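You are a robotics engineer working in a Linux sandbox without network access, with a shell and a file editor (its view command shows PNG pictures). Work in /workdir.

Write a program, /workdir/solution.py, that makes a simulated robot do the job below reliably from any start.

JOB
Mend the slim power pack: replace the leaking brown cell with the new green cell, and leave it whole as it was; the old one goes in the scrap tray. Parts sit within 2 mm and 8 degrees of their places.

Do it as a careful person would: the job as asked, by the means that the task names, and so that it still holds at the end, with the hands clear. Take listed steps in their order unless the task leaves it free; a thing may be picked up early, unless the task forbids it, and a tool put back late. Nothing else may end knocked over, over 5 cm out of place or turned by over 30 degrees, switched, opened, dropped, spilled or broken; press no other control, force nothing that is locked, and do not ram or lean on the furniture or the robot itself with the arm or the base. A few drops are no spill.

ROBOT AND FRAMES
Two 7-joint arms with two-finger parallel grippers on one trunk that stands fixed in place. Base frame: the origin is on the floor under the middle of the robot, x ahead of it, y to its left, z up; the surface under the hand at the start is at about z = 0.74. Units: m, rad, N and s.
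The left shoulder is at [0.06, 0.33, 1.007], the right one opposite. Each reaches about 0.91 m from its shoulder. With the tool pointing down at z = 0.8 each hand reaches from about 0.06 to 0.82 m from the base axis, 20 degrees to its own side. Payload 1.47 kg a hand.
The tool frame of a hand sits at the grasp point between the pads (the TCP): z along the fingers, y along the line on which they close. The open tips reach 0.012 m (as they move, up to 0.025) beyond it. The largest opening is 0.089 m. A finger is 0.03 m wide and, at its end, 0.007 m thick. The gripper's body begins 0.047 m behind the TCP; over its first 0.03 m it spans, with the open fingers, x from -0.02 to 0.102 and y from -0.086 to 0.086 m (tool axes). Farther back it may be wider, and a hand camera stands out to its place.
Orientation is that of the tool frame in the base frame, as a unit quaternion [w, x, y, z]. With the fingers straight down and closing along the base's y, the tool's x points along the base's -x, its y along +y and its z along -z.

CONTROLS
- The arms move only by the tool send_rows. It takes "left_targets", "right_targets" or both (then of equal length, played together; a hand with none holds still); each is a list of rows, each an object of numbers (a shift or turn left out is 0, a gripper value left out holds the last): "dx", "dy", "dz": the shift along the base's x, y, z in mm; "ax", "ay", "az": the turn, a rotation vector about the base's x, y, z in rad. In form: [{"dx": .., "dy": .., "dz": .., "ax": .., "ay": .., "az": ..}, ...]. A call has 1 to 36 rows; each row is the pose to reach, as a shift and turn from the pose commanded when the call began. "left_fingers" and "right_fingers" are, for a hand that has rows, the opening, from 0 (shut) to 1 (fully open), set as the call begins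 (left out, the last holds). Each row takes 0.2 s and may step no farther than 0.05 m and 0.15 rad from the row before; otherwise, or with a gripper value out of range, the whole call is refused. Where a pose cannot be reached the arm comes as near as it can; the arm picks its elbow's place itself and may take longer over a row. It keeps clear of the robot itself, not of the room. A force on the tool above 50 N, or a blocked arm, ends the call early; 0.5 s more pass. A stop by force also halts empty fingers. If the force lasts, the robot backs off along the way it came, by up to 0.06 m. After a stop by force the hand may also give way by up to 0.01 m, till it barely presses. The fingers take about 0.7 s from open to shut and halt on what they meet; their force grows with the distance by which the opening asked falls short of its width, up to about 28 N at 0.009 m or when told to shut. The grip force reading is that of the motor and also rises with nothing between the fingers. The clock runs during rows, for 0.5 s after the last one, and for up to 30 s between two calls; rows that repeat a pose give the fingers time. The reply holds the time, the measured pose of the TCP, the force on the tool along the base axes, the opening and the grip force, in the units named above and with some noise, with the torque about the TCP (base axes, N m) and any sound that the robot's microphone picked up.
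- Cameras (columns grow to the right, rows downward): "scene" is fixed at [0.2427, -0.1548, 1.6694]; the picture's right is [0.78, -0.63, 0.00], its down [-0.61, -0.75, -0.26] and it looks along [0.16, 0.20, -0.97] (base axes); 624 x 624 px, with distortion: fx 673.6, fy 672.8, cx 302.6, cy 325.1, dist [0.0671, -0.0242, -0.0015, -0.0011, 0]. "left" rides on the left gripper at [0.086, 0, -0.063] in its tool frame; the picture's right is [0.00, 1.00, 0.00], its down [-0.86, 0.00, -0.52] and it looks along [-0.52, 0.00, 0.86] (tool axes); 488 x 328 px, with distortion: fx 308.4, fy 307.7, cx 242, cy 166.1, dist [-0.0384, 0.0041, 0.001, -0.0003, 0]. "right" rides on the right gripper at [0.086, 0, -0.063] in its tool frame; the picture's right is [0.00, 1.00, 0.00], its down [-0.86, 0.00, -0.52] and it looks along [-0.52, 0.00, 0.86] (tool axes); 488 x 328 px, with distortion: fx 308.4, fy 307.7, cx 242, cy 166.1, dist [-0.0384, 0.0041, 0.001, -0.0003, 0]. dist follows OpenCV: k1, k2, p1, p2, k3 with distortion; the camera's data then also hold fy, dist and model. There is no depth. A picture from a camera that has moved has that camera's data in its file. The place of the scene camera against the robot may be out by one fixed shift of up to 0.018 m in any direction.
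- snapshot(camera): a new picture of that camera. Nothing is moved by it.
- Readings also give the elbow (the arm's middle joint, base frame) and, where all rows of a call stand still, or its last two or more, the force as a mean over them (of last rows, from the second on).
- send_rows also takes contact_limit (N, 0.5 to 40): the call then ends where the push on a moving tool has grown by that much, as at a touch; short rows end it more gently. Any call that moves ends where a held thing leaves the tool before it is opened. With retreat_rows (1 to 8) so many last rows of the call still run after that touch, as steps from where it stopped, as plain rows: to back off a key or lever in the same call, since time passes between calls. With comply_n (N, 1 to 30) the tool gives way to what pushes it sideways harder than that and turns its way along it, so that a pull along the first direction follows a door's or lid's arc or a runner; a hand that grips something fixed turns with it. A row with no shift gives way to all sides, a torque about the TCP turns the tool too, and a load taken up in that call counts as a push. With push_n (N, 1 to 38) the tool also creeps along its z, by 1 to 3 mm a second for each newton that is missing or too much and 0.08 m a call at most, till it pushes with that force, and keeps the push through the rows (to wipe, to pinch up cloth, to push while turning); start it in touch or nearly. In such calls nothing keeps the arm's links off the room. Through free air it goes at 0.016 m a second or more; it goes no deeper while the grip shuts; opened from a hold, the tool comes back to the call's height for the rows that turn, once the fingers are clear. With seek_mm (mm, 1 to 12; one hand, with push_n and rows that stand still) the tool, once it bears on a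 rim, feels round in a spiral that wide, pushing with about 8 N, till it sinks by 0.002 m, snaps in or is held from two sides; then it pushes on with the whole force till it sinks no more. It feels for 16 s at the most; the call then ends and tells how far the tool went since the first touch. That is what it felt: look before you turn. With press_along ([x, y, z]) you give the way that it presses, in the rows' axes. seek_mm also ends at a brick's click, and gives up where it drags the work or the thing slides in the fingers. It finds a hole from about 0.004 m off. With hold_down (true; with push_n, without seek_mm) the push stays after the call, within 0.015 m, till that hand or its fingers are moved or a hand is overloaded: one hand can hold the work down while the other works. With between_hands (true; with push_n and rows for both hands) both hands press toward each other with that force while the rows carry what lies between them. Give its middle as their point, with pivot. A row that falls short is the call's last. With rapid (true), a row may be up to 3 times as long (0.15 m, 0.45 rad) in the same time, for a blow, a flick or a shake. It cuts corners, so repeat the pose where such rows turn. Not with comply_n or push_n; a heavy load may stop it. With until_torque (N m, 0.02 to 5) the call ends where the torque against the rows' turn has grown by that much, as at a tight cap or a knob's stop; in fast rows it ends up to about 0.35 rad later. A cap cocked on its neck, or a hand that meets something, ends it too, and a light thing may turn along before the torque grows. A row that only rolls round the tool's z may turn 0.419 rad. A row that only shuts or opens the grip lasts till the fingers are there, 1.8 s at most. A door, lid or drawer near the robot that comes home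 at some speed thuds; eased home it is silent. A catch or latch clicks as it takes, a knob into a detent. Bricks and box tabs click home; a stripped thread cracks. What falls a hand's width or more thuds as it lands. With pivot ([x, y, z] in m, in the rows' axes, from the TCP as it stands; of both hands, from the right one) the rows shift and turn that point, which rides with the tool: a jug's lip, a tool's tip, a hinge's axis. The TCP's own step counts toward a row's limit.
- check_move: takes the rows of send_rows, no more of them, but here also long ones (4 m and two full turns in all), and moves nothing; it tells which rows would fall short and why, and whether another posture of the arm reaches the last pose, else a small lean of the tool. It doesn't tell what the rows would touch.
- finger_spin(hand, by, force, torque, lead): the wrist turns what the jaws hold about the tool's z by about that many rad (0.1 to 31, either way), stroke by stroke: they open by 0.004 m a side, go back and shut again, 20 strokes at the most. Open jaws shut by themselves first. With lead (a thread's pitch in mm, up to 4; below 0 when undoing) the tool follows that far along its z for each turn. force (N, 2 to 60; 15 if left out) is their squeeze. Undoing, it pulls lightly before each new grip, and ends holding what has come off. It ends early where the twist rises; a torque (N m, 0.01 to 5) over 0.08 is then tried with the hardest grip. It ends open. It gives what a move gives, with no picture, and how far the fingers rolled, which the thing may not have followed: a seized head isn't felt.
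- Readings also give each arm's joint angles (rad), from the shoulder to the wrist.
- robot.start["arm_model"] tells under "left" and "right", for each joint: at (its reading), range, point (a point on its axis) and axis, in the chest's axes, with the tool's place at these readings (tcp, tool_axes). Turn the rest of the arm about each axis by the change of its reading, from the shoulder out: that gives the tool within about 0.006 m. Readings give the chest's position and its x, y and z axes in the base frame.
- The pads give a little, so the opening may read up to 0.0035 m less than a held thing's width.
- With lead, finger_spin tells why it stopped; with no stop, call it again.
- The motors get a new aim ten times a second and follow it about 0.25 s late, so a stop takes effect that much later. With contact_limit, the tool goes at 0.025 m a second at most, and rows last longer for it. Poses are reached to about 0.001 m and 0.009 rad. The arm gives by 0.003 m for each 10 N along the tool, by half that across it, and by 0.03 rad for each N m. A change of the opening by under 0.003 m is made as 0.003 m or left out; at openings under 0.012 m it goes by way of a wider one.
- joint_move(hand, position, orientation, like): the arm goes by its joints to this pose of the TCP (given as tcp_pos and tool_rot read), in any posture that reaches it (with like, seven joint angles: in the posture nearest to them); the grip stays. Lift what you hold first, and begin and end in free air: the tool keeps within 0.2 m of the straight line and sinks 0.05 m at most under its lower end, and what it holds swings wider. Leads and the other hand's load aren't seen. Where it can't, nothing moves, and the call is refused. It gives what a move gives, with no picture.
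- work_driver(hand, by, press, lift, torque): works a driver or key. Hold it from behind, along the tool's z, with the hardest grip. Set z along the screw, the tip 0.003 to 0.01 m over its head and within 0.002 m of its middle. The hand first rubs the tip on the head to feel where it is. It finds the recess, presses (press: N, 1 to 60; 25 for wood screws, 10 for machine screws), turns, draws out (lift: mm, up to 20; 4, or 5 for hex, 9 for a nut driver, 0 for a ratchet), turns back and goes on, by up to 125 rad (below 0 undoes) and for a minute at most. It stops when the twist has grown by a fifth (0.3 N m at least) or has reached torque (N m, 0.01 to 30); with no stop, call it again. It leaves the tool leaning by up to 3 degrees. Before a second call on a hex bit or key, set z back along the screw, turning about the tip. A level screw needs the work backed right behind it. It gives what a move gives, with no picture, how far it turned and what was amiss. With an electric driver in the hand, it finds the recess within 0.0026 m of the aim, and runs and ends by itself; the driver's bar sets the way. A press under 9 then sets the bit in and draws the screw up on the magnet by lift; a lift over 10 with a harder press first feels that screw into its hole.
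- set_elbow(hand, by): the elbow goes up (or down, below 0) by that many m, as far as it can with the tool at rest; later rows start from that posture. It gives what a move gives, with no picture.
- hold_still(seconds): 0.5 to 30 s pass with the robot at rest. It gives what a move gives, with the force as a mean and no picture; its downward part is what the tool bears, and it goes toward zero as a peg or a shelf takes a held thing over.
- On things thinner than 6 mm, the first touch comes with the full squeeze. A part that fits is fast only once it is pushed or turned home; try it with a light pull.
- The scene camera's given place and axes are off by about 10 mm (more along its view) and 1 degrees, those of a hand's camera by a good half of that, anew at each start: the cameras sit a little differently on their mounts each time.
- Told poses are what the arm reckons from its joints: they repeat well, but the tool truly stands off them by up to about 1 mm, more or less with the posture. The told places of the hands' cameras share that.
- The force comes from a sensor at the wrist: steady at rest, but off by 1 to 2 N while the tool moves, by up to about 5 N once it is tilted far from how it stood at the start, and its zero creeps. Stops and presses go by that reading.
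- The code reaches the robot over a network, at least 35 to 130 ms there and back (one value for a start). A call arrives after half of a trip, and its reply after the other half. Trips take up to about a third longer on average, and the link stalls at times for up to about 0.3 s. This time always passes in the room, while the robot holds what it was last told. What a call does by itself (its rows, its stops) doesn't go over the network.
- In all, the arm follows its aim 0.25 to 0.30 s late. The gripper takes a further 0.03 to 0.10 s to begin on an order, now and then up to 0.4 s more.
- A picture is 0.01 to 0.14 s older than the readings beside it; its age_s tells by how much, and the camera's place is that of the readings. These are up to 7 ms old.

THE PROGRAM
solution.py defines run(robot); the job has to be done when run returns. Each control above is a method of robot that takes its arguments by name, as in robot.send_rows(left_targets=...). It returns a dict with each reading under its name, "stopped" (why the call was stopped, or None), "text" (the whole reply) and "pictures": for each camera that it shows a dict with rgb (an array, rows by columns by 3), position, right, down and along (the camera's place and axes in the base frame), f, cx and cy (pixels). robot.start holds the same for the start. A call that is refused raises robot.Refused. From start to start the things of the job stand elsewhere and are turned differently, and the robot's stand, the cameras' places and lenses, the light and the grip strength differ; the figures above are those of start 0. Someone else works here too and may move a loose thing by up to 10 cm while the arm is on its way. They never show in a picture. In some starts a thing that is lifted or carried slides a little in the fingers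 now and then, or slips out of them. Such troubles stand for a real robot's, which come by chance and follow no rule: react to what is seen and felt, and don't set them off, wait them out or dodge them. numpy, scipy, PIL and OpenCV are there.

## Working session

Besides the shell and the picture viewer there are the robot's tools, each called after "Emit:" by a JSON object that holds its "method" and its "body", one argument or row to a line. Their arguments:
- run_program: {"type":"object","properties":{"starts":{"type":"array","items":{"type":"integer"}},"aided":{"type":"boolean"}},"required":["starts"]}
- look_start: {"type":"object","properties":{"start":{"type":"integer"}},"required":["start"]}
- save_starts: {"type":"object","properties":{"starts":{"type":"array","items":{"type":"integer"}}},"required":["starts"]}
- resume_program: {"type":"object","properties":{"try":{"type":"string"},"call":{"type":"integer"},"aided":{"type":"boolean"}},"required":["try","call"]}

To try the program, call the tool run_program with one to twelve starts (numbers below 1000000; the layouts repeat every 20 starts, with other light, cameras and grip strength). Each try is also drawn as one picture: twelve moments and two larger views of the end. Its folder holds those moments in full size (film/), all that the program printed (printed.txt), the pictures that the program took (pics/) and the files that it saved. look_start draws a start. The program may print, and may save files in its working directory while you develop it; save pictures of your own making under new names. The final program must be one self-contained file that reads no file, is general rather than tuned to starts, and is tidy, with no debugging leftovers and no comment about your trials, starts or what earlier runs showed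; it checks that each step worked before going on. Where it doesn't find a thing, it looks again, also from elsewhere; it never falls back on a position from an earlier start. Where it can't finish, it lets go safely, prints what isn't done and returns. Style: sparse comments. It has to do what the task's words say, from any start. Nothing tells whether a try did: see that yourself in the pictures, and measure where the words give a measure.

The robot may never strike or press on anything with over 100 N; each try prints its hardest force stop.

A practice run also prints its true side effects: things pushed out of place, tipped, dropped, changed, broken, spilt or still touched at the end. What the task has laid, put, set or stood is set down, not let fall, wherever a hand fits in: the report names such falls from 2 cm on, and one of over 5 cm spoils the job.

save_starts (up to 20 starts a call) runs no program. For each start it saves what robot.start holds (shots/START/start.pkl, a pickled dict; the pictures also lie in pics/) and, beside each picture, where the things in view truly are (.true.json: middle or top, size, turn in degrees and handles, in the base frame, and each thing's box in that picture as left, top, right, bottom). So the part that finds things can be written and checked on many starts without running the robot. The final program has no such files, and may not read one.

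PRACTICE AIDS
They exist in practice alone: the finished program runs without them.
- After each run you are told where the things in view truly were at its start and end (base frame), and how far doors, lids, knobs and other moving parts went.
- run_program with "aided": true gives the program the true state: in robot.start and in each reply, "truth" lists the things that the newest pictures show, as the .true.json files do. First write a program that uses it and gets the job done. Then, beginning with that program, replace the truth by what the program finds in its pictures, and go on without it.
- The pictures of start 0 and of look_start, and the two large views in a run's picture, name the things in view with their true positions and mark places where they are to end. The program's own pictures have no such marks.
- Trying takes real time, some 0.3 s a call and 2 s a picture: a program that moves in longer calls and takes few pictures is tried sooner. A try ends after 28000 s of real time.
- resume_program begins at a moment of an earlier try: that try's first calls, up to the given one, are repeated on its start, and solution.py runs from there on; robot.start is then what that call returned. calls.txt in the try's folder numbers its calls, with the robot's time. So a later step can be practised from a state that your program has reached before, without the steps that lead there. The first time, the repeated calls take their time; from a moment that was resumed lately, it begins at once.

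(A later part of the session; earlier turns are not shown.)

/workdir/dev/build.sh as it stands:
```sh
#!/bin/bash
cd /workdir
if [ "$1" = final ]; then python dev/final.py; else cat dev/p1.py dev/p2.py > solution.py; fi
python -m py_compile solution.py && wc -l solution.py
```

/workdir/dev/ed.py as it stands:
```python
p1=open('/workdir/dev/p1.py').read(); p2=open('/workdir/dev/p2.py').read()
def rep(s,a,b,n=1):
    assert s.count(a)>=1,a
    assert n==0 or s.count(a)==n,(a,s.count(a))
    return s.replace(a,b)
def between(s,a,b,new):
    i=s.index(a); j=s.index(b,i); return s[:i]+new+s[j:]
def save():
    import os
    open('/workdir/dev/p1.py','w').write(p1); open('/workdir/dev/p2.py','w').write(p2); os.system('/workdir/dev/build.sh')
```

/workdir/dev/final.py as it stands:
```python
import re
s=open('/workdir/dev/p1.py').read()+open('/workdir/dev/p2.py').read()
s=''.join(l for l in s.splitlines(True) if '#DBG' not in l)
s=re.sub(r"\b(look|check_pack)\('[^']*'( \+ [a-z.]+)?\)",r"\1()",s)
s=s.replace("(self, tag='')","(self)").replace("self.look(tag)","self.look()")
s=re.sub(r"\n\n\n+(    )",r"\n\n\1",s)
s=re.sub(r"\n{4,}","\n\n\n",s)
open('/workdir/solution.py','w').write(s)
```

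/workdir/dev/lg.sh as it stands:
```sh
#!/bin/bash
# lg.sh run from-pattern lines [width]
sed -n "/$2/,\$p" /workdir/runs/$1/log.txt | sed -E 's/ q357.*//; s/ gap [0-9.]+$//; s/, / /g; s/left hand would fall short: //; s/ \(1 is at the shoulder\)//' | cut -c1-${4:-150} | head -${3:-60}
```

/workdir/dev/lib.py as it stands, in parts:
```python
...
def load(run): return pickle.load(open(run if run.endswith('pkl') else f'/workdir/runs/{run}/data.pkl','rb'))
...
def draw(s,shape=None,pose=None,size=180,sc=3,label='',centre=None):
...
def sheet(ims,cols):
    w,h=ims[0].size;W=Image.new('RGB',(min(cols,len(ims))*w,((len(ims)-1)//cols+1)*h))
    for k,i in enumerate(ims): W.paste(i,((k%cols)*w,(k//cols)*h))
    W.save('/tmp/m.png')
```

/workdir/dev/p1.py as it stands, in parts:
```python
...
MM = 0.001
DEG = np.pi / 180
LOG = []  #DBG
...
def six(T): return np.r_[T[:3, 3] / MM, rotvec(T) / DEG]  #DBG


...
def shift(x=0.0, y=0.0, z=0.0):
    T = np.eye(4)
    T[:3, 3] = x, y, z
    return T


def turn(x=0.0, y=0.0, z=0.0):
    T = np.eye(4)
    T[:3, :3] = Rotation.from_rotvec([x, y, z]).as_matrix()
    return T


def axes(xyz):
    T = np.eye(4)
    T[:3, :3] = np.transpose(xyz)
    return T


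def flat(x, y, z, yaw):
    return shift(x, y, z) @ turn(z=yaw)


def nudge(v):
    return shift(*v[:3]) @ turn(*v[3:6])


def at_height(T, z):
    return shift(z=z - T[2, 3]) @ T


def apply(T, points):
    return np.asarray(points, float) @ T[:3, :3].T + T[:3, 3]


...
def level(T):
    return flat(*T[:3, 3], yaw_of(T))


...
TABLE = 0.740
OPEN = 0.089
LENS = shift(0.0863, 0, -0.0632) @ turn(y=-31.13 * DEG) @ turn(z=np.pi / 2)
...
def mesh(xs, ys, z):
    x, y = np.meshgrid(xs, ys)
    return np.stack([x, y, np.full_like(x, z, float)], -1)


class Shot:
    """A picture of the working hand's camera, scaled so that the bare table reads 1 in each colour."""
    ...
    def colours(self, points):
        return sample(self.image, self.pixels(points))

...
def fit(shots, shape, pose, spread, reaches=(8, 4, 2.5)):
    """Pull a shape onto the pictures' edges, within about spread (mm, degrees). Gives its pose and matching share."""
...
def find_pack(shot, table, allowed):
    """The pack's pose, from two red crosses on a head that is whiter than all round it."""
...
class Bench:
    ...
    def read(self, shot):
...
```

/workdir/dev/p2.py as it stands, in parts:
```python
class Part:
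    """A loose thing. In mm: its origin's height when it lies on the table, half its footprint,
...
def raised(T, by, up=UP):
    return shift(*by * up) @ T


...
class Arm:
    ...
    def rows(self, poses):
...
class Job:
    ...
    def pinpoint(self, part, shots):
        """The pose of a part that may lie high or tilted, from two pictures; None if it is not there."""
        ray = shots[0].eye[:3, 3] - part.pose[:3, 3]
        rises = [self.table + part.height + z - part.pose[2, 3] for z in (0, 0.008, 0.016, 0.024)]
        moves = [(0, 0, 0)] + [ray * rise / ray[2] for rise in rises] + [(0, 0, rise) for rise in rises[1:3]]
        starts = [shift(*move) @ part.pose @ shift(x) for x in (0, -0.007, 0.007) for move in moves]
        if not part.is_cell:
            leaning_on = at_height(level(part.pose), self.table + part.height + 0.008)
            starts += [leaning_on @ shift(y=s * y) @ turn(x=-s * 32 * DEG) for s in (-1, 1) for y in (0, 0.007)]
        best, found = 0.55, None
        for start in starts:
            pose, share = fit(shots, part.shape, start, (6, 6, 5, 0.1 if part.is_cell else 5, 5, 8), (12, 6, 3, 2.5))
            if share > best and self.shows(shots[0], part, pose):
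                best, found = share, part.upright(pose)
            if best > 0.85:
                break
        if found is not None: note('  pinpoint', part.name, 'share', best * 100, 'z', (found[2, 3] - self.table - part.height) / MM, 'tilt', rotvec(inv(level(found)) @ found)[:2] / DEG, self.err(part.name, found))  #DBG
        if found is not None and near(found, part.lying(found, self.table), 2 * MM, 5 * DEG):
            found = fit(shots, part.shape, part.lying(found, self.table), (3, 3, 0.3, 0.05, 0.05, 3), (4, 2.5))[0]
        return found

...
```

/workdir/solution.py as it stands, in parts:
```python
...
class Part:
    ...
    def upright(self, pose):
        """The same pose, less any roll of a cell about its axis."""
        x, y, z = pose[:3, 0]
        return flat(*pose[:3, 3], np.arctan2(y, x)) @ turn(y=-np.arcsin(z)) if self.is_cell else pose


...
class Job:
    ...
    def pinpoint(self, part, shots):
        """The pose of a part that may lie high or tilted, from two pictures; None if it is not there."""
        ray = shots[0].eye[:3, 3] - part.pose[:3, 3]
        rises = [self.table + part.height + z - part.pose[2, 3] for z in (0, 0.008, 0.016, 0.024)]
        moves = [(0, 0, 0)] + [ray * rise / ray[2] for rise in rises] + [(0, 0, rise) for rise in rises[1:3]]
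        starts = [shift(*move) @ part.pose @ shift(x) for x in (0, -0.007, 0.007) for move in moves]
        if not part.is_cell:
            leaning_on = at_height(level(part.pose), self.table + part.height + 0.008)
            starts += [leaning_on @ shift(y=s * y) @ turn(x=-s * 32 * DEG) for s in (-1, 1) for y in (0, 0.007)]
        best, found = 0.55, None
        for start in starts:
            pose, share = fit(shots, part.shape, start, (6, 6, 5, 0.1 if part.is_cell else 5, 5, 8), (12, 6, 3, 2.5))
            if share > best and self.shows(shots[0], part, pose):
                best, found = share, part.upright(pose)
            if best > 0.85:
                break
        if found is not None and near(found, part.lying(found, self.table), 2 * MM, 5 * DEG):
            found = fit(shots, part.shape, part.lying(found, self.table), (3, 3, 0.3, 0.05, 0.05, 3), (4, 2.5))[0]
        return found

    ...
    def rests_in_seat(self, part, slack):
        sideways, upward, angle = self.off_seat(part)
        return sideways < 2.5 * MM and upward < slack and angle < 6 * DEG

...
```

Emit:
{"method": "run_program", "body": {
  "starts": [211,213,214,215,216,217,218,219,220,221,222,223],
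  "aided": false
}}

```text
start 211: the program ran to its end; ended at 299 s after 237 calls; force stops 0; side effects: none; picture: runs/044_start211/film.png
truly, at the start (base frame, m): slim power pack middle [0.393, -0.096, 0.753], turned -82.0 degrees; green cell middle [0.332, 0.031, 0.748], turned -84.0 degrees; cell cover middle [0.391, -0.079, 0.757], turned -82.0 degrees; w scrap top [0.529, 0.182, 0.744], turned -74.0 degrees; ink refill middle [0.405, -0.45, 0.797], turned -90.0 degrees; scrap tray middle [0.529, 0.182, 0.755], turned -74.0 degrees; cell rest middle [0.425, 0.3, 0.75], turned -90.0 degrees; leaflet middle [0.703, 0.145, 0.873], turned -91.0 degrees; refill board middle [0.405, -0.48, 0.757], turned -90.0 degrees; refill spring middle [0.405, -0.51, 0.754], turned -90.0 degrees
truly, at the end (base frame, m): slim power pack middle [0.397, -0.101, 0.753], turned -84.0 degrees; cell cover middle [0.395, -0.084, 0.757], turned -84.0 degrees; leaking brown cell middle [0.526, 0.182, 0.752], turned -75.0 degrees; ink refill middle [0.405, -0.45, 0.797], turned -90.0 degrees; scrap tray middle [0.529, 0.182, 0.755], turned -74.0 degrees; refill board middle [0.405, -0.48, 0.757], turned -90.0 degrees; leaflet middle [0.703, 0.145, 0.873], turned -91.0 degrees; cell rest middle [0.425, 0.3, 0.75], turned -90.0 degrees
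The pack is mended and the old cell is in the scrap tray.

start 213: the program ran to its end; ended at 334 s after 240 calls; force stops 0; side effects: none; picture: runs/044_start213/film.png
truly, at the start (base frame, m): slim power pack middle [0.467, -0.014, 0.753], turned -134.0 degrees; green cell middle [0.523, 0.261, 0.748], turned 150.0 degrees; cell cover middle [0.48, -0.001, 0.757], turned -134.0 degrees; w scrap top [0.439, -0.157, 0.744], turned -168.0 degrees; scrap tray middle [0.439, -0.157, 0.755], turned -168.0 degrees; cell rest middle [0.464, 0.118, 0.75], turned -78.0 degrees; leaflet middle [0.7, -0.062, 0.873], turned -93.0 degrees; black charging insert middle [0.375, 0.405, 0.756], turned -107.0 degrees
truly, at the end (base frame, m): slim power pack middle [0.469, -0.017, 0.753], turned -134.0 degrees; cell cover middle [0.481, -0.005, 0.757], turned -134.0 degrees; leaking brown cell middle [0.439, -0.153, 0.752], turned -169.0 degrees; w scrap top [0.439, -0.157, 0.744], turned -168.0 degrees; cell rest middle [0.464, 0.118, 0.75], turned -78.0 degrees; scrap tray middle [0.439, -0.157, 0.755], turned -168.0 degrees; leaflet middle [0.7, -0.062, 0.873], turned -93.0 degrees; brass thumb nut middle [0.485, 0.418, 0.755], turned 90.0 degrees; black charging insert middle [0.375, 0.405, 0.756], turned -107.0 degrees
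The pack is mended and the old cell is in the scrap tray.

start 214: the program ran to its end; ended at 325 s after 239 calls; force stops 0; side effects: none; picture: runs/044_start214/film.png
truly, at the start (base frame, m): slim power pack middle [0.427, -0.109, 0.753], turned -100.0 degrees; green cell middle [0.359, 0.095, 0.748], turned 123.0 degrees; cell cover middle [0.43, -0.092, 0.757], turned -100.0 degrees; w scrap top [0.425, -0.29, 0.744], turned -90.0 degrees; scrap tray middle [0.425, -0.29, 0.755], turned -90.0 degrees; leaflet middle [0.627, -0.012, 0.873], turned -89.0 degrees; cell rest middle [0.425, 0.15, 0.75], turned -90.0 degrees; ink refill middle [0.405, -0.6, 0.797], turned -90.0 degrees; refill board middle [0.405, -0.63, 0.757], turned -90.0 degrees
truly, at the end (base frame, m): slim power pack middle [0.431, -0.114, 0.753], turned -100.0 degrees; cell cover middle [0.434, -0.097, 0.757], turned -100.0 degrees; leaking brown cell middle [0.423, -0.29, 0.752], turned -91.0 degrees; w scrap top [0.425, -0.29, 0.744], turned -90.0 degrees; leaflet middle [0.627, -0.012, 0.873], turned -89.0 degrees; scrap tray middle [0.425, -0.29, 0.755], turned -90.0 degrees; cell rest middle [0.425, 0.15, 0.75], turned -90.0 degrees
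The pack is mended and the old cell is in the scrap tray.

start 215: the program ran to its end; ended at 319 s after 235 calls; force stops 0; side effects: none; picture: runs/044_start215/film.png
truly, at the start (base frame, m): slim power pack middle [0.549, 0.057, 0.753], turned -140.0 degrees; green cell middle [0.493, 0.342, 0.748], turned -23.0 degrees; cell cover middle [0.562, 0.069, 0.757], turned -140.0 degrees; w scrap top [0.525, -0.19, 0.744], turned -90.0 degrees; cell rest middle [0.525, 0.25, 0.75], turned -90.0 degrees; scrap tray middle [0.525, -0.19, 0.755], turned -90.0 degrees; black charging insert middle [0.475, 0.505, 0.756], turned -107.0 degrees; brass thumb nut middle [0.585, 0.518, 0.755], turned 90.0 degrees; nut board middle [0.585, 0.545, 0.747], turned -90.0 degrees; red mains insert middle [0.475, 0.59, 0.756], turned -102.0 degrees; leaflet middle [0.749, 0.053, 0.873], turned -87.0 degrees; brass thumb nut middle [0.585, 0.572, 0.755], turned 90.0 degrees
truly, at the end (base frame, m): slim power pack middle [0.553, 0.053, 0.753], turned -140.0 degrees; cell cover middle [0.566, 0.064, 0.757], turned -140.0 degrees; leaking brown cell middle [0.528, -0.19, 0.752], turned -92.0 degrees; w scrap top [0.525, -0.19, 0.744], turned -90.0 degrees; leaflet middle [0.749, 0.053, 0.873], turned -87.0 degrees; cell rest middle [0.525, 0.25, 0.75], turned -90.0 degrees; scrap tray middle [0.525, -0.19, 0.755], turned -90.0 degrees
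The pack is mended and the old cell is in the scrap tray.

start 216: the program ran to its end; ended at 306 s after 239 calls; force stops 0; side effects: none; picture: runs/044_start216/film.png
truly, at the start (base frame, m): slim power pack middle [0.468, -0.108, 0.753], turned -117.0 degrees; green cell middle [0.459, 0.058, 0.748], turned -53.0 degrees; cell cover middle [0.476, -0.093, 0.757], turned -117.0 degrees; w scrap top [0.425, -0.29, 0.744], turned -90.0 degrees; cell rest middle [0.425, 0.15, 0.75], turned -90.0 degrees; leaflet middle [0.653, -0.083, 0.873], turned -96.0 degrees; scrap tray middle [0.425, -0.29, 0.755], turned -90.0 degrees; ink refill middle [0.405, -0.6, 0.797], turned -90.0 degrees; refill board middle [0.405, -0.63, 0.757], turned -90.0 degrees; refill spring middle [0.405, -0.66, 0.754], turned -90.0 degrees
truly, at the end (base frame, m): slim power pack middle [0.47, -0.112, 0.753], turned -118.0 degrees; cell cover middle [0.478, -0.097, 0.757], turned -118.0 degrees; leaking brown cell middle [0.422, -0.29, 0.752], turned -90.0 degrees; w scrap top [0.425, -0.29, 0.744], turned -90.0 degrees; leaflet middle [0.653, -0.083, 0.873], turned -96.0 degrees; scrap tray middle [0.425, -0.29, 0.755], turned -90.0 degrees; cell rest middle [0.425, 0.15, 0.75], turned -90.0 degrees
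The pack is mended and the old cell is in the scrap tray.

start 217: the program ran to its end; ended at 410 s after 315 calls; force stops 0; side effects: none; picture: runs/044_start217/film.png
truly, at the start (base frame, m): slim power pack middle [0.405, -0.042, 0.753], turned -44.0 degrees; green cell middle [0.559, 0.232, 0.748], turned -80.0 degrees; cell cover middle [0.392, -0.03, 0.757], turned -44.0 degrees; w scrap top [0.475, -0.24, 0.744], turned -90.0 degrees; scrap tray middle [0.475, -0.24, 0.755], turned -90.0 degrees; cell rest middle [0.475, 0.2, 0.75], turned -90.0 degrees; leaflet middle [0.64, -0.076, 0.873], turned -91.0 degrees; brass thumb nut middle [0.535, 0.468, 0.755], turned 90.0 degrees; ink refill middle [0.455, -0.55, 0.797], turned -90.0 degrees
truly, at the end (base frame, m): slim power pack middle [0.412, -0.044, 0.753], turned -44.0 degrees; cell cover middle [0.4, -0.032, 0.757], turned -44.0 degrees; leaking brown cell middle [0.478, -0.24, 0.752], turned -88.0 degrees; w scrap top [0.475, -0.24, 0.744], turned -90.0 degrees; leaflet middle [0.64, -0.076, 0.873], turned -91.0 degrees; scrap tray middle [0.475, -0.24, 0.755], turned -90.0 degrees; cell rest middle [0.475, 0.2, 0.75], turned -90.0 degrees; ink refill middle [0.455, -0.55, 0.797], turned -90.0 degrees; refill board middle [0.455, -0.58, 0.757], turned -90.0 degrees
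The pack is mended and the old cell is in the scrap tray.

start 218: the program ran to its end; ended at 334 s after 262 calls; force stops 0; side effects: none; picture: runs/044_start218/film.png
truly, at the start (base frame, m): slim power pack middle [0.404, 0.108, 0.753], turned -68.0 degrees; green cell middle [0.246, 0.162, 0.748], turned -61.0 degrees; cell cover middle [0.397, 0.124, 0.757], turned -68.0 degrees; w scrap top [0.476, -0.036, 0.744], turned 89.0 degrees; scrap tray middle [0.476, -0.036, 0.755], turned 89.0 degrees; leaflet middle [0.714, -0.053, 0.873], turned -90.0 degrees; black charging insert middle [0.375, 0.505, 0.756], turned -107.0 degrees; brass thumb nut middle [0.485, 0.518, 0.755], turned 90.0 degrees; cell rest middle [0.292, 0.161, 0.75], turned -85.0 degrees; nut board middle [0.485, 0.545, 0.747], turned -90.0 degrees; brass thumb nut middle [0.485, 0.572, 0.755], turned 90.0 degrees; red mains insert middle [0.375, 0.59, 0.756], turned -102.0 degrees
truly, at the end (base frame, m): slim power pack middle [0.408, 0.105, 0.753], turned -69.0 degrees; cell cover middle [0.402, 0.121, 0.757], turned -69.0 degrees; leaking brown cell middle [0.475, -0.035, 0.752], turned -91.0 degrees; w scrap top [0.476, -0.036, 0.744], turned 89.0 degrees; cell rest middle [0.293, 0.161, 0.75], turned -85.0 degrees; scrap tray middle [0.476, -0.036, 0.755], turned 89.0 degrees; ink refill middle [0.405, -0.5, 0.797], turned -90.0 degrees; refill board middle [0.405, -0.53, 0.757], turned -90.0 degrees; leaflet middle [0.714, -0.053, 0.873], turned -90.0 degrees; black charging insert middle [0.375, 0.505, 0.756], turned -107.0 degrees; brass thumb nut middle [0.485, 0.518, 0.755], turned 90.0 degrees
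The pack is mended and the old cell is in the scrap tray.

start 219: the program ran to its end; ended at 378 s after 282 calls; force stops 0; side effects: none; picture: runs/044_start219/film.png
truly, at the start (base frame, m): slim power pack middle [0.631, 0.079, 0.753], turned -66.0 degrees; green cell middle [0.399, 0.281, 0.748], turned 176.0 degrees; cell cover middle [0.624, 0.094, 0.757], turned -66.0 degrees; w scrap top [0.611, -0.082, 0.744], turned -160.0 degrees; cell rest middle [0.409, 0.2, 0.75], turned -123.0 degrees; black charging insert middle [0.475, 0.455, 0.756], turned -107.0 degrees; brass thumb nut middle [0.585, 0.468, 0.755], turned 90.0 degrees; nut board middle [0.585, 0.495, 0.747], turned -90.0 degrees; red mains insert middle [0.475, 0.54, 0.756], turned -102.0 degrees; brass thumb nut middle [0.585, 0.522, 0.755], turned 90.0 degrees; scrap tray middle [0.611, -0.082, 0.755], turned -160.0 degrees
truly, at the end (base frame, m): slim power pack middle [0.632, 0.08, 0.753], turned -66.0 degrees; cell cover middle [0.625, 0.095, 0.757], turned -66.0 degrees; leaking brown cell middle [0.61, -0.081, 0.752], turned -131.0 degrees; w scrap top [0.611, -0.082, 0.744], turned -161.0 degrees; scrap tray middle [0.611, -0.082, 0.755], turned -161.0 degrees; leaflet middle [0.82, -0.081, 0.873], turned -92.0 degrees; cell rest middle [0.409, 0.2, 0.75], turned -123.0 degrees; ink refill middle [0.505, -0.55, 0.797], turned -90.0 degrees; refill board middle [0.505, -0.58, 0.757], turned -90.0 degrees; ballpoint barrel middle [0.525, -0.75, 0.793], turned -90.0 degrees
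The pack is mended and the old cell is in the scrap tray.

start 220: the program ran to its end; ended at 328 s after 238 calls; force stops 0; side effects: none; picture: runs/044_start220/film.png
truly, at the start (base frame, m): slim power pack middle [0.481, -0.161, 0.753], turned -98.0 degrees; green cell middle [0.392, 0.181, 0.748], turned 97.0 degrees; cell cover middle [0.483, -0.144, 0.757], turned -98.0 degrees; w scrap top [0.368, -0.013, 0.744], turned 3.0 degrees; cell rest middle [0.475, 0.15, 0.75], turned -90.0 degrees; scrap tray middle [0.368, -0.013, 0.755], turned 3.0 degrees; leaflet middle [0.725, 0.043, 0.873], turned -82.0 degrees; refill board middle [0.455, -0.63, 0.757], turned -90.0 degrees
truly, at the end (base frame, m): slim power pack middle [0.484, -0.168, 0.753], turned -97.0 degrees; cell cover middle [0.486, -0.151, 0.757], turned -97.0 degrees; leaking brown cell middle [0.369, -0.015, 0.752], turned -177.0 degrees; w scrap top [0.369, -0.013, 0.744], turned 3.0 degrees; scrap tray middle [0.369, -0.013, 0.755], turned 3.0 degrees; leaflet middle [0.725, 0.043, 0.873], turned -82.0 degrees; cell rest middle [0.475, 0.15, 0.75], turned -90.0 degrees; refill board middle [0.455, -0.63, 0.757], turned -90.0 degrees
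The pack is mended and the old cell is in the scrap tray.

start 221: the program ran to its end; ended at 337 s after 248 calls; force stops 0; side effects: none; picture: runs/044_start221/film.png
truly, at the start (base frame, m): slim power pack middle [0.523, -0.052, 0.753], turned -70.0 degrees; green cell middle [0.454, 0.053, 0.748], turned 158.0 degrees; cell cover middle [0.517, -0.036, 0.757], turned -70.0 degrees; w scrap top [0.475, -0.24, 0.744], turned -90.0 degrees; cell rest middle [0.475, 0.2, 0.75], turned -90.0 degrees; scrap tray middle [0.475, -0.24, 0.755], turned -90.0 degrees; leaflet middle [0.733, -0.064, 0.873], turned -102.0 degrees; ink refill middle [0.455, -0.55, 0.797], turned -90.0 degrees; black charging insert middle [0.425, 0.455, 0.756], turned -107.0 degrees
truly, at the end (base frame, m): slim power pack middle [0.53, -0.057, 0.753], turned -71.0 degrees; cell cover middle [0.524, -0.041, 0.757], turned -71.0 degrees; leaking brown cell middle [0.473, -0.239, 0.752], turned -91.0 degrees; w scrap top [0.475, -0.24, 0.744], turned -90.0 degrees; leaflet middle [0.733, -0.064, 0.873], turned -102.0 degrees; scrap tray middle [0.475, -0.24, 0.755], turned -90.0 degrees; cell rest middle [0.475, 0.2, 0.75], turned -90.0 degrees; ink refill middle [0.455, -0.55, 0.797], turned -90.0 degrees; refill board middle [0.455, -0.58, 0.757], turned -90.0 degrees; ballpoint barrel middle [0.475, -0.75, 0.793], turned -90.0 degrees
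The pack is mended and the old cell is in the scrap tray.

start 222: the program ran to its end; ended at 357 s after 280 calls; force stops 0; side effects: none; picture: runs/044_start222/film.png
truly, at the start (base frame, m): slim power pack middle [0.552, -0.049, 0.753], turned -56.0 degrees; green cell middle [0.556, -0.163, 0.748], turned 97.0 degrees; cell cover middle [0.542, -0.034, 0.757], turned -56.0 degrees; w scrap top [0.575, -0.29, 0.744], turned -90.0 degrees; cell rest middle [0.575, 0.15, 0.75], turned -90.0 degrees; scrap tray middle [0.575, -0.29, 0.755], turned -90.0 degrees; leaflet middle [0.788, -0.079, 0.873], turned -99.0 degrees
truly, at the end (base frame, m): slim power pack middle [0.557, -0.053, 0.753], turned -57.0 degrees; cell cover middle [0.547, -0.038, 0.757], turned -57.0 degrees; leaking brown cell middle [0.572, -0.29, 0.752], turned -90.0 degrees; w scrap top [0.575, -0.29, 0.744], turned -90.0 degrees; cell rest middle [0.575, 0.15, 0.75], turned -90.0 degrees; leaflet middle [0.788, -0.079, 0.873], turned -99.0 degrees; scrap tray middle [0.575, -0.29, 0.755], turned -90.0 degrees; refill board middle [0.555, -0.63, 0.757], turned -90.0 degrees
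The pack is mended and the old cell is in the scrap tray.

start 223: the program ran to its end; ended at 309 s after 235 calls; force stops 0; side effects: none; picture: runs/044_start223/film.png
truly, at the start (base frame, m): slim power pack middle [0.568, 0.02, 0.753], turned -96.0 degrees; green cell middle [0.485, 0.066, 0.748], turned -95.0 degrees; cell cover middle [0.569, 0.038, 0.757], turned -96.0 degrees; w scrap top [0.419, -0.104, 0.744], turned -38.0 degrees; cell rest middle [0.475, 0.2, 0.75], turned -90.0 degrees; scrap tray middle [0.419, -0.104, 0.755], turned -38.0 degrees; leaflet middle [0.757, 0.015, 0.873], turned -84.0 degrees; brass thumb nut middle [0.535, 0.468, 0.755], turned 90.0 degrees; nut board middle [0.535, 0.495, 0.747], turned -90.0 degrees
truly, at the end (base frame, m): slim power pack middle [0.573, 0.016, 0.753], turned -96.0 degrees; cell cover middle [0.575, 0.033, 0.757], turned -96.0 degrees; leaking brown cell middle [0.421, -0.102, 0.752], turned -38.0 degrees; w scrap top [0.419, -0.104, 0.744], turned -38.0 degrees; leaflet middle [0.757, 0.015, 0.873], turned -84.0 degrees; cell rest middle [0.475, 0.2, 0.75], turned -90.0 degrees; scrap tray middle [0.419, -0.104, 0.755], turned -38.0 degrees
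The pack is mended and the old cell is in the scrap tray.
```

```bash
cd /workdir; ls runs/044_start217 runs/044_start217/pics | head -16; head -5 runs/044_start217/calls.txt | cut -c1-200; for r in runs/044*; do echo -n "$(echo $r | sed s/.*start//):$(ls $r/pics/*left.png | wc -l) "; done; echo; grep -c . runs/044_start217/calls.txt; grep -o -i -h 'snap\b\|pop\b\|thud\|left the tool' runs/044*/calls.txt | sort | uniq -c
```

```text
runs/044_start217:
calls.txt
film
film.png
pics
printed.txt
solution.py

runs/044_start217/pics:
000_left.json
000_left.png
000_right.json
000_right.png
000_scene.json
000_scene.png
008_left.json
1 0.1 s check_move
2 6.7 s send_rows
3 10.5 s send_rows
4 10.6 s check_move
5 15.6 s send_rows
211:48 213:50 214:48 215:48 216:48 217:64 218:52 219:54 220:48 221:51 222:52 223:48 
315
```

```bash
cd /workdir; cat > dev/inside.py <<'E'
# inside.py run : for each start, the last picture with the new cell uncovered, the last with the clamp uncovered, and the last of all
exec(open('/workdir/dev/lib.py').read())
ims=[]
for r in sorted(glob.glob(f'runs/{sys.argv[1]}*')):
    F=sorted(glob.glob(r+'/pics/*_left.png'));rows=[]
    for f in F[::-1]:
        j=json.load(open(f[:-3]+'json'));rgb=np.array(Image.open(f).convert('RGB'))
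        s=Shot(dict(j,rgb=rgb),np.eye(4),OPEN,LENS);s.eye=shift(*j['position'])@axes([j['right'],j['down'],j['along']]);s.clear=s.frame
        p=find_pack(s,TABLE,lambda P:(P[:,0]<0.7))
        if p is None: continue
        v=s.colours(apply(p,mesh(np.arange(-34,35,.5),np.arange(64,-66,-.5),22).transpose(0,1,2)[...,[1,0,2]]*[1,-1,1]*MM))
        body=v[110:220];g=(body[...,1]>1.25*body[...,0]).mean();mid=s.colours(apply(p,mesh(np.arange(-24,-9),[-15,-12,12,15],23)*MM));o=(mid[...,0]>1.45*mid[...,1]).mean()
        dark=(s.colours(apply(p,mesh(np.arange(-55,20),np.arange(-20,20),23)*MM)).max(2)<.35).mean()
        rows.append((v,g,o,dark,f))
        if g>0.3 and o<0.1 and any(x[2]>.9 for x in rows): break
    pick=[rows[-1],next(x for x in rows if x[2]>.9 and x[1]>.1),rows[0]]
    for v,g,o,d,f in pick:
        im=Image.fromarray((255*(v/2.2).clip(0,1)**.65).astype('uint8')).resize((110,208));ImageDraw.Draw(im).text((2,196),r.split('start')[1]+' #'+f[-12:-9],fill=(255,255,0));ims.append(im)
sheet(ims,12)
E
python dev/inside.py 044
```

```text
(no output)
```

View /tmp/m.png

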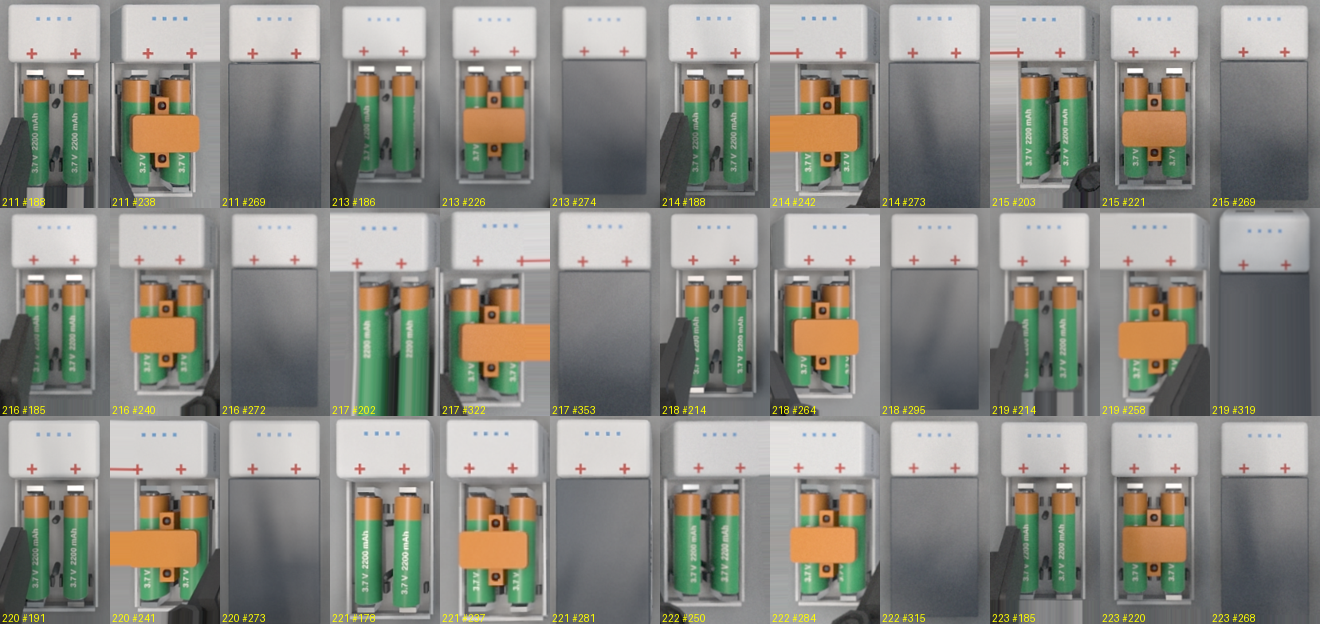

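```bash
cd /workdir; dev/build.sh
```

```text
1466 solution.py
```

Emit:
{"method": "run_program", "body": {
  "starts": [217],
  "aided": true
}}

```text
start 217: the program ran to its end; ended at 312 s after 240 calls; force stops 0; side effects: none; picture: runs/045_start217/film.png
truly, at the start (base frame, m): slim power pack middle [0.405, -0.042, 0.753], turned -44.0 degrees; green cell middle [0.559, 0.232, 0.748], turned -80.0 degrees; cell cover middle [0.392, -0.03, 0.757], turned -44.0 degrees; w scrap top [0.475, -0.24, 0.744], turned -90.0 degrees; scrap tray middle [0.475, -0.24, 0.755], turned -90.0 degrees; cell rest middle [0.475, 0.2, 0.75], turned -90.0 degrees; leaflet middle [0.64, -0.076, 0.873], turned -91.0 degrees; brass thumb nut middle [0.535, 0.468, 0.755], turned 90.0 degrees; ink refill middle [0.455, -0.55, 0.797], turned -90.0 degrees
truly, at the end (base frame, m): slim power pack middle [0.406, -0.043, 0.753], turned -43.0 degrees; cell cover middle [0.394, -0.031, 0.757], turned -43.0 degrees; leaking brown cell middle [0.473, -0.239, 0.752], turned -89.0 degrees; w scrap top [0.475, -0.24, 0.744], turned -90.0 degrees; leaflet middle [0.64, -0.076, 0.873], turned -91.0 degrees; scrap tray middle [0.475, -0.24, 0.755], turned -90.0 degrees; cell rest middle [0.475, 0.2, 0.75], turned -90.0 degrees; ink refill middle [0.455, -0.55, 0.797], turned -90.0 degrees; refill board middle [0.455, -0.58, 0.757], turned -90.0 degrees
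The pack is mended and the old cell is in the scrap tray.
```

```bash
cd /workdir; cp dev/final_v1.py solution.py; dev/lg.sh 045_start217 '== put the cover back' 34 140
```

```text
== put the cover back
#38 aside cover t 259.2
#39 above cover t 260.9
  pinpoint cover share 88.9 z -0.0 tilt [1.3 -0.8] err [0.4 -0.0 -0.1 -0.3] tilt 0
  off seat 90.4 -7.0 0.0
short 0.4
grip cover 54.0 [0.0 0.2 0.4] 21.7
#40 lifted t 273.8
  held cover [-0.1 -0.4 -0.3 -0.0 -0.1 0.2] 59.4 err [-0.1 0.7 -0.6 -0.1] tilt 0
#41 line up cover t 276.3
  pack [-0.2 -0.1 -0.1] 6 err [0.0 0.8 0.4 -0.4] tilt 0
  held cover [-0.1 -0.4 -0.2 -0.0 -0.1 0.1] 44.9 err [-0.2 0.7 -0.4 -0.3] tilt 0
#42 line up cover t 278.0
  pack [0.0 0.2 -0.1] 6 err [0.0 1.0 0.4 -0.5] tilt 0
  held cover [-0.1 -0.3 -0.2 -0.0 -0.2 -0.0] 44.9 err [0.1 1.2 -0.2 -0.4] tilt 0
 stop left touch's [0.1 0.3 1.1]
set down cover 1.0
#43 aside cover t 292.4
#44 above cover t 294.4
  pack [1.3 -0.0 -0.0] 6 err [0.6 0.3 0.4 0.5] tilt 0
  pinpoint cover share 85.4 z 8.5 tilt [1.3 1.0] err [0.8 0.6 0.4 0.3] tilt 0
  off seat 0.8 1.5 1.6
 stop left touch's [0.2 -0.1 0.9]
touch 1.0
   heard: snap
 stop left touch's [-0.1 0.8 2.4]
pressed [0.7 0.0 0.2 0.1 0.2 -0.2] ['heard: snap']
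#45 aside cover t 308.9
#46 above cover t 310.6
  pack [0.5 -0.4 0.2] 6 err [0.4 0.6 0.4 -0.4] tilt 0
  pinpoint cover share 87.4 z 7.2 tilt [1.0 1.3] err [1.0 -0.2 0.1 -0.5] tilt 0
  off seat 0.7 0.2 1.6
```

```bash
cd /workdir; python - <<'E'
import glob
from PIL import Image,ImageDraw
F=sorted(glob.glob('runs/044_start217/pics/*_left.png'))[-26:-6]
W=Image.new('RGB',(5*260,4*175))
for k,f in enumerate(F):
    im=Image.open(f).convert('RGB').resize((260,175));ImageDraw.Draw(im).text((2,2),f[-12:-9],fill=(255,255,0));W.paste(im,(k%5*260,k//5*175))
W.save('/tmp/m.png')
E
sed -n '205,262p' runs/044_start217/calls.txt | awk '{printf "%s:%s:%s ", $1,$2,substr($4,1,2)}'; cat runs/044_start217/pics/322_left.json
```

```text
205:272.7:ch 206:274.7:se 207:274.8:sn 208:276.4:se 209:276.5:sn 210:277.9:se 211:279.9:se 212:281.4:se 213:282.8:se 214:284.4:se 215:286.0:se 216:287.4:se 217:288.9:se 218:288.9:ch 219:290.6:se 220:290.6:sn 221:292.2:se 222:292.3:sn 223:295.1:se 224:295.2:ch 225:296.8:se 226:296.9:sn 227:298.5:se 228:298.6:sn 229:299.8:se 230:299.9:ch 231:301.8:se 232:301.8:sn 233:302.0:ch 234:306.2:se 235:308.0:se 236:308.1:sn 237:309.4:se 238:311.8:se 239:313.0:se 240:314.6:se 241:314.7:ch 242:316.4:se 243:316.4:sn 244:316.6:ch 245:317.8:se 246:319.0:se 247:320.6:se 248:322.9:se 249:324.5:se 250:327.1:se 251:328.6:se 252:328.6:sn 253:329.0:ch 254:329.1:ch 255:331.1:se 256:331.1:sn 257:334.1:se 258:336.3:se 259:337.9:se 260:339.3:se 261:340.8:se 262:342.4:se {"position": [0.4783, 0.0165, 0.9066], "right": [-0.6878, -0.7259, -0.0017], "down": [-0.7257, 0.6877, 0.0196], "along": [-0.0131, 0.0147, -0.9998], "f": 308.4, "cx": 242.0, "cy": 166.1, "fy": 307.7, "dist": [-0.0384, 0.0041, 0.001, -0.0003, 0], "model": "radial", "age_s": 0.035}
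```

View /tmp/m.png

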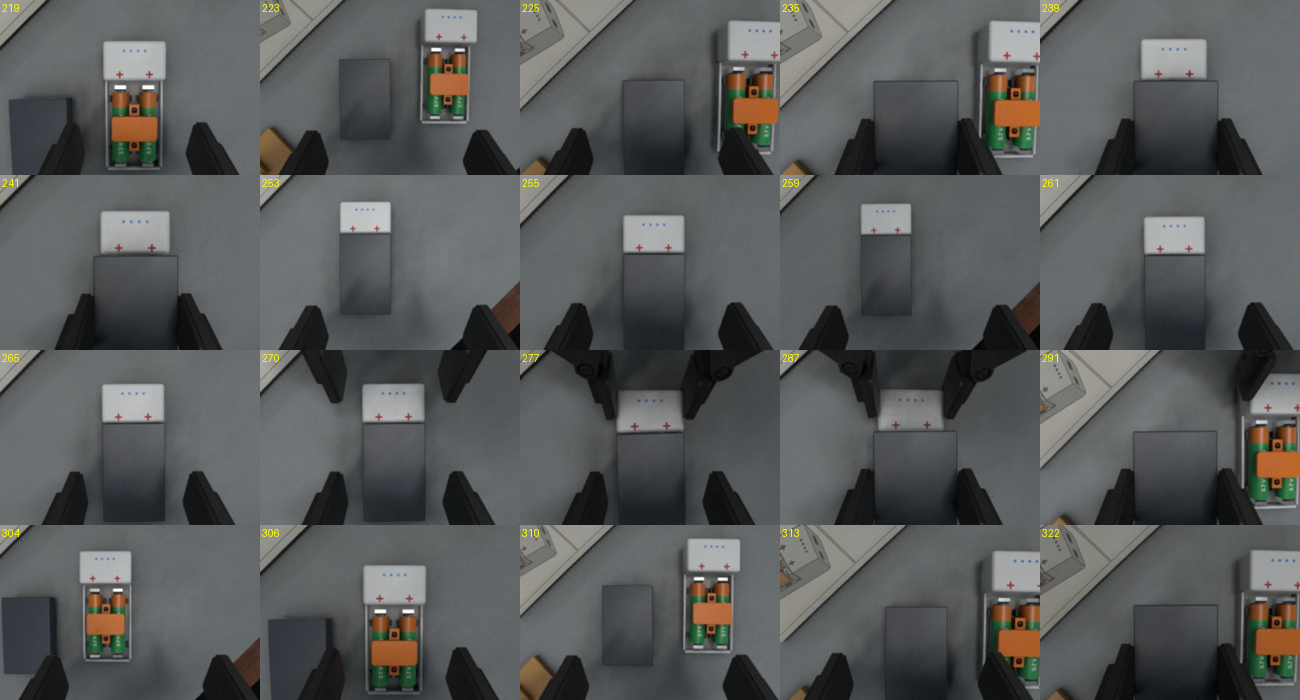

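```bash
cd /workdir; cat > /tmp/a.py <<'E'
exec(open('/workdir/dev/lib.py').read());exec(open('/workdir/dev/p2.py').read())
D=load('045_start217');d=D[44];lens=d['lens']
told=inv(d['tool'])@shift(*d['pic']['position'])@axes([d['pic']['right'],d['pic']['down'],d['pic']['along']])
def S(n,gap):
    f=f'runs/044_start217/pics/{n}_left.png';j=json.load(open(f[:-3]+'json'))
    e=shift(*j['position'])@axes([j['right'],j['down'],j['along']]);e[:3,:3]=Rotation.from_matrix(e[:3,:3]).as_matrix()
    return Shot(dict(j,rgb=np.array(Image.open(f).convert('RGB'))),e@inv(told),gap,lens)
job=Job.__new__(Job);job.table=d['pack'][2,3];job.truth=None
job.cover=Part("cover", cover_shape, 20, (43, 27), (-6, 0, -13.5), 54, (-17, 0, 27));job.new=job.clamp=None
ims=[]
for a,b in((253,255),(259,261)):
    sh=[S(a,OPEN),S(b,.084)];job.pack=find_pack(sh[1],job.table,lambda P:P[:,0]<1)
    for dx in(1,2):
        job.cover.pose=job.pack@job.cover.seat@shift(dx*MM,0,MM)
        p=job.pinpoint(job.cover,sh);print(LOG[-1],six(inv(job.pack@job.cover.seat)@p))
    ims+=[draw(s,cover_shape,p,260,1.25) for s in sh]
sheet(ims,4)
E
python /tmp/a.py
```

```text
  pinpoint cover share 91.5 z 9.1 tilt [0.8 0.7]  [ 0.69 -0.4   2.12  0.83  0.72  0.07]
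  pinpoint cover share 91.0 z 9.1 tilt [0.8 0.7]  [ 0.69 -0.41  2.13  0.82  0.73  0.07]
  pinpoint cover share 95.5 z 8.6 tilt [2.1 0.2]  [ 0.63 -0.32  1.6   2.08  0.2  -0.05]
  pinpoint cover share 95.5 z 8.6 tilt [2.1 0.2]  [ 0.63 -0.32  1.6   2.09  0.2  -0.05]
```

View /tmp/m.png

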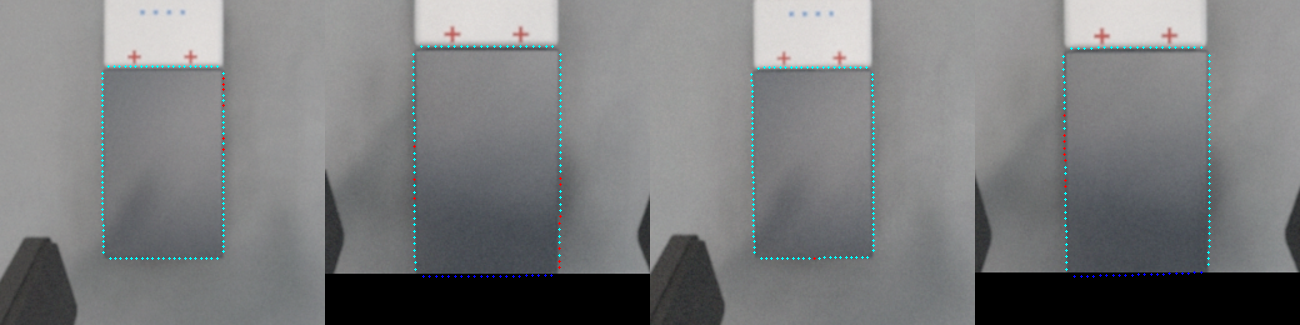

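```bash
cd /workdir; cat > /tmp/b.py <<'E'
src=open('/tmp/a.py').read();exec(src[:src.index('ims=[]')])
rng=np.random.default_rng(0);L0=lens.copy();R=[]
for k in range(40):
    lens=L0@nudge(rng.normal(size=6)*[.0003,.0003,.0004,.002,.002,.002])
    sh=[S(253,OPEN),S(255,.084)];job.pack=find_pack(sh[1],job.table,lambda P:P[:,0]<1)
    job.cover.pose=job.pack@job.cover.seat@flat(*rng.normal(size=3)*[.001,.0007,.0007]+[0,0,.001],rng.normal()*.008)
    p=job.pinpoint(job.cover,sh);o=six(inv(job.pack@job.cover.seat)@p);R.append(o)
    if norm(o[3:])>4 or norm(o[:2])>2 or o[2]>3.5: print(LOG[-1],o)
print(np.array(R).mean(0),np.array(R).std(0))
E
python /tmp/b.py
```

```text
[ 0.69 -0.41  2.1   0.85  0.75  0.07] [0.06 0.01 0.38 0.28 0.22 0.01]
```

```bash
cd /workdir; cat > /tmp/b.py <<'E'
src=open('/tmp/a.py').read();exec(src[:src.index('ims=[]')])
rng=np.random.default_rng(0);L0=lens.copy()
for k in range(4):
    lens=L0@nudge(k*rng.normal(size=6)*[.0003,.0003,.0004,.002,.002,.002])
    sh=[S(253,OPEN),S(255,.084)];job.pack=find_pack(sh[1],job.table,lambda P:P[:,0]<1);seat=job.pack@job.cover.seat;P=seat@shift(.001,0,.001)
    lo=at_height(level(P),job.table+.028);out=set()
    for st in [P,raised(P,.008),raised(P,-.008),raised(P,.016)]+[lo@shift(y=s*y)@turn(x=-s*32*DEG) for s in(-1,1) for y in(0,.007)]:
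        p,share=fit(sh,cover_shape,st,(6,6,5,5,5,8),(12,6,3,2.5))
        if share>.6: out.add((int(share*100),*six(inv(seat)@p)[:5].round(0).tolist()))
    print(k,sorted(out)[::-1])
E
python /tmp/b.py
```

```text
0 [(92, 1.0, 0.0, 2.0, -6.0, -0.0), (91, 1.0, -0.0, 2.0, 1.0, 1.0), (90, 1.0, -0.0, 2.0, 1.0, 1.0), (85, 1.0, -2.0, 3.0, 13.0, -1.0)]
1 [(93, 1.0, 0.0, 3.0, -6.0, -0.0), (92, 1.0, -0.0, 3.0, 1.0, 1.0), (91, 1.0, -0.0, 3.0, 1.0, 1.0), (91, 1.0, 0.0, 3.0, -6.0, -0.0), (86, 1.0, -2.0, 4.0, 13.0, -1.0), (85, 1.0, -2.0, 4.0, 13.0, -1.0)]
2 [(93, 0.0, 0.0, 4.0, -5.0, 0.0), (93, 0.0, -0.0, 3.0, 1.0, 1.0), (92, 0.0, -0.0, 3.0, 1.0, 1.0), (91, 0.0, 0.0, 4.0, -5.0, 0.0), (85, 0.0, -2.0, 4.0, 13.0, -1.0)]
3 [(94, 1.0, -0.0, 2.0, 2.0, -0.0), (93, 1.0, -0.0, 2.0, 2.0, -0.0), (93, 1.0, -0.0, 2.0, 1.0, -0.0), (93, 1.0, 0.0, 2.0, -5.0, -1.0), (88, 1.0, -2.0, 3.0, 13.0, -1.0), (87, 1.0, -2.0, 3.0, 13.0, -1.0)]
```

```bash
cd /workdir; cat > /tmp/e.py <<'E'
exec(open('/workdir/dev/ed.py').read())
p2=rep(p2,'''        return sideways < 2.5 * MM and upward < slack and angle < 6 * DEG''','''        # The cover's outline says little about its tilt; the press feels whether it lies low.
        return sideways < 2.5 * MM and upward < slack and angle < (15 if part is self.cover else 6) * DEG''')
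p2=rep(p2,'''                best, found = share, part.upright(pose)
            if best > 0.85:''','''                best, found = share + 0.04, part.upright(pose)
            if best > 0.89:''')
p2=rep(p2,"'share', best * 100, 'z'","'share', best * 100 - 4, 'z'")
save()
E
python /tmp/e.py; dev/build.sh final; cp solution.py dev/final_v2.py; md5sum solution.py; diff dev/final_v1.py solution.py
```

```text
1467 solution.py
1417 solution.py
e0cd2180a011e77d062dec98d12e2469  solution.py
857,858c857,858
<                 best, found = share, part.upright(pose)
<             if best > 0.85:
---
>                 best, found = share + 0.04, part.upright(pose)
>             if best > 0.89:
1315c1315,1316
<         return sideways < 2.5 * MM and upward < slack and angle < 6 * DEG
---
>         # The cover's outline says little about its tilt; the press feels whether it lies low.
>         return sideways < 2.5 * MM and upward < slack and angle < (15 if part is self.cover else 6) * DEG
```

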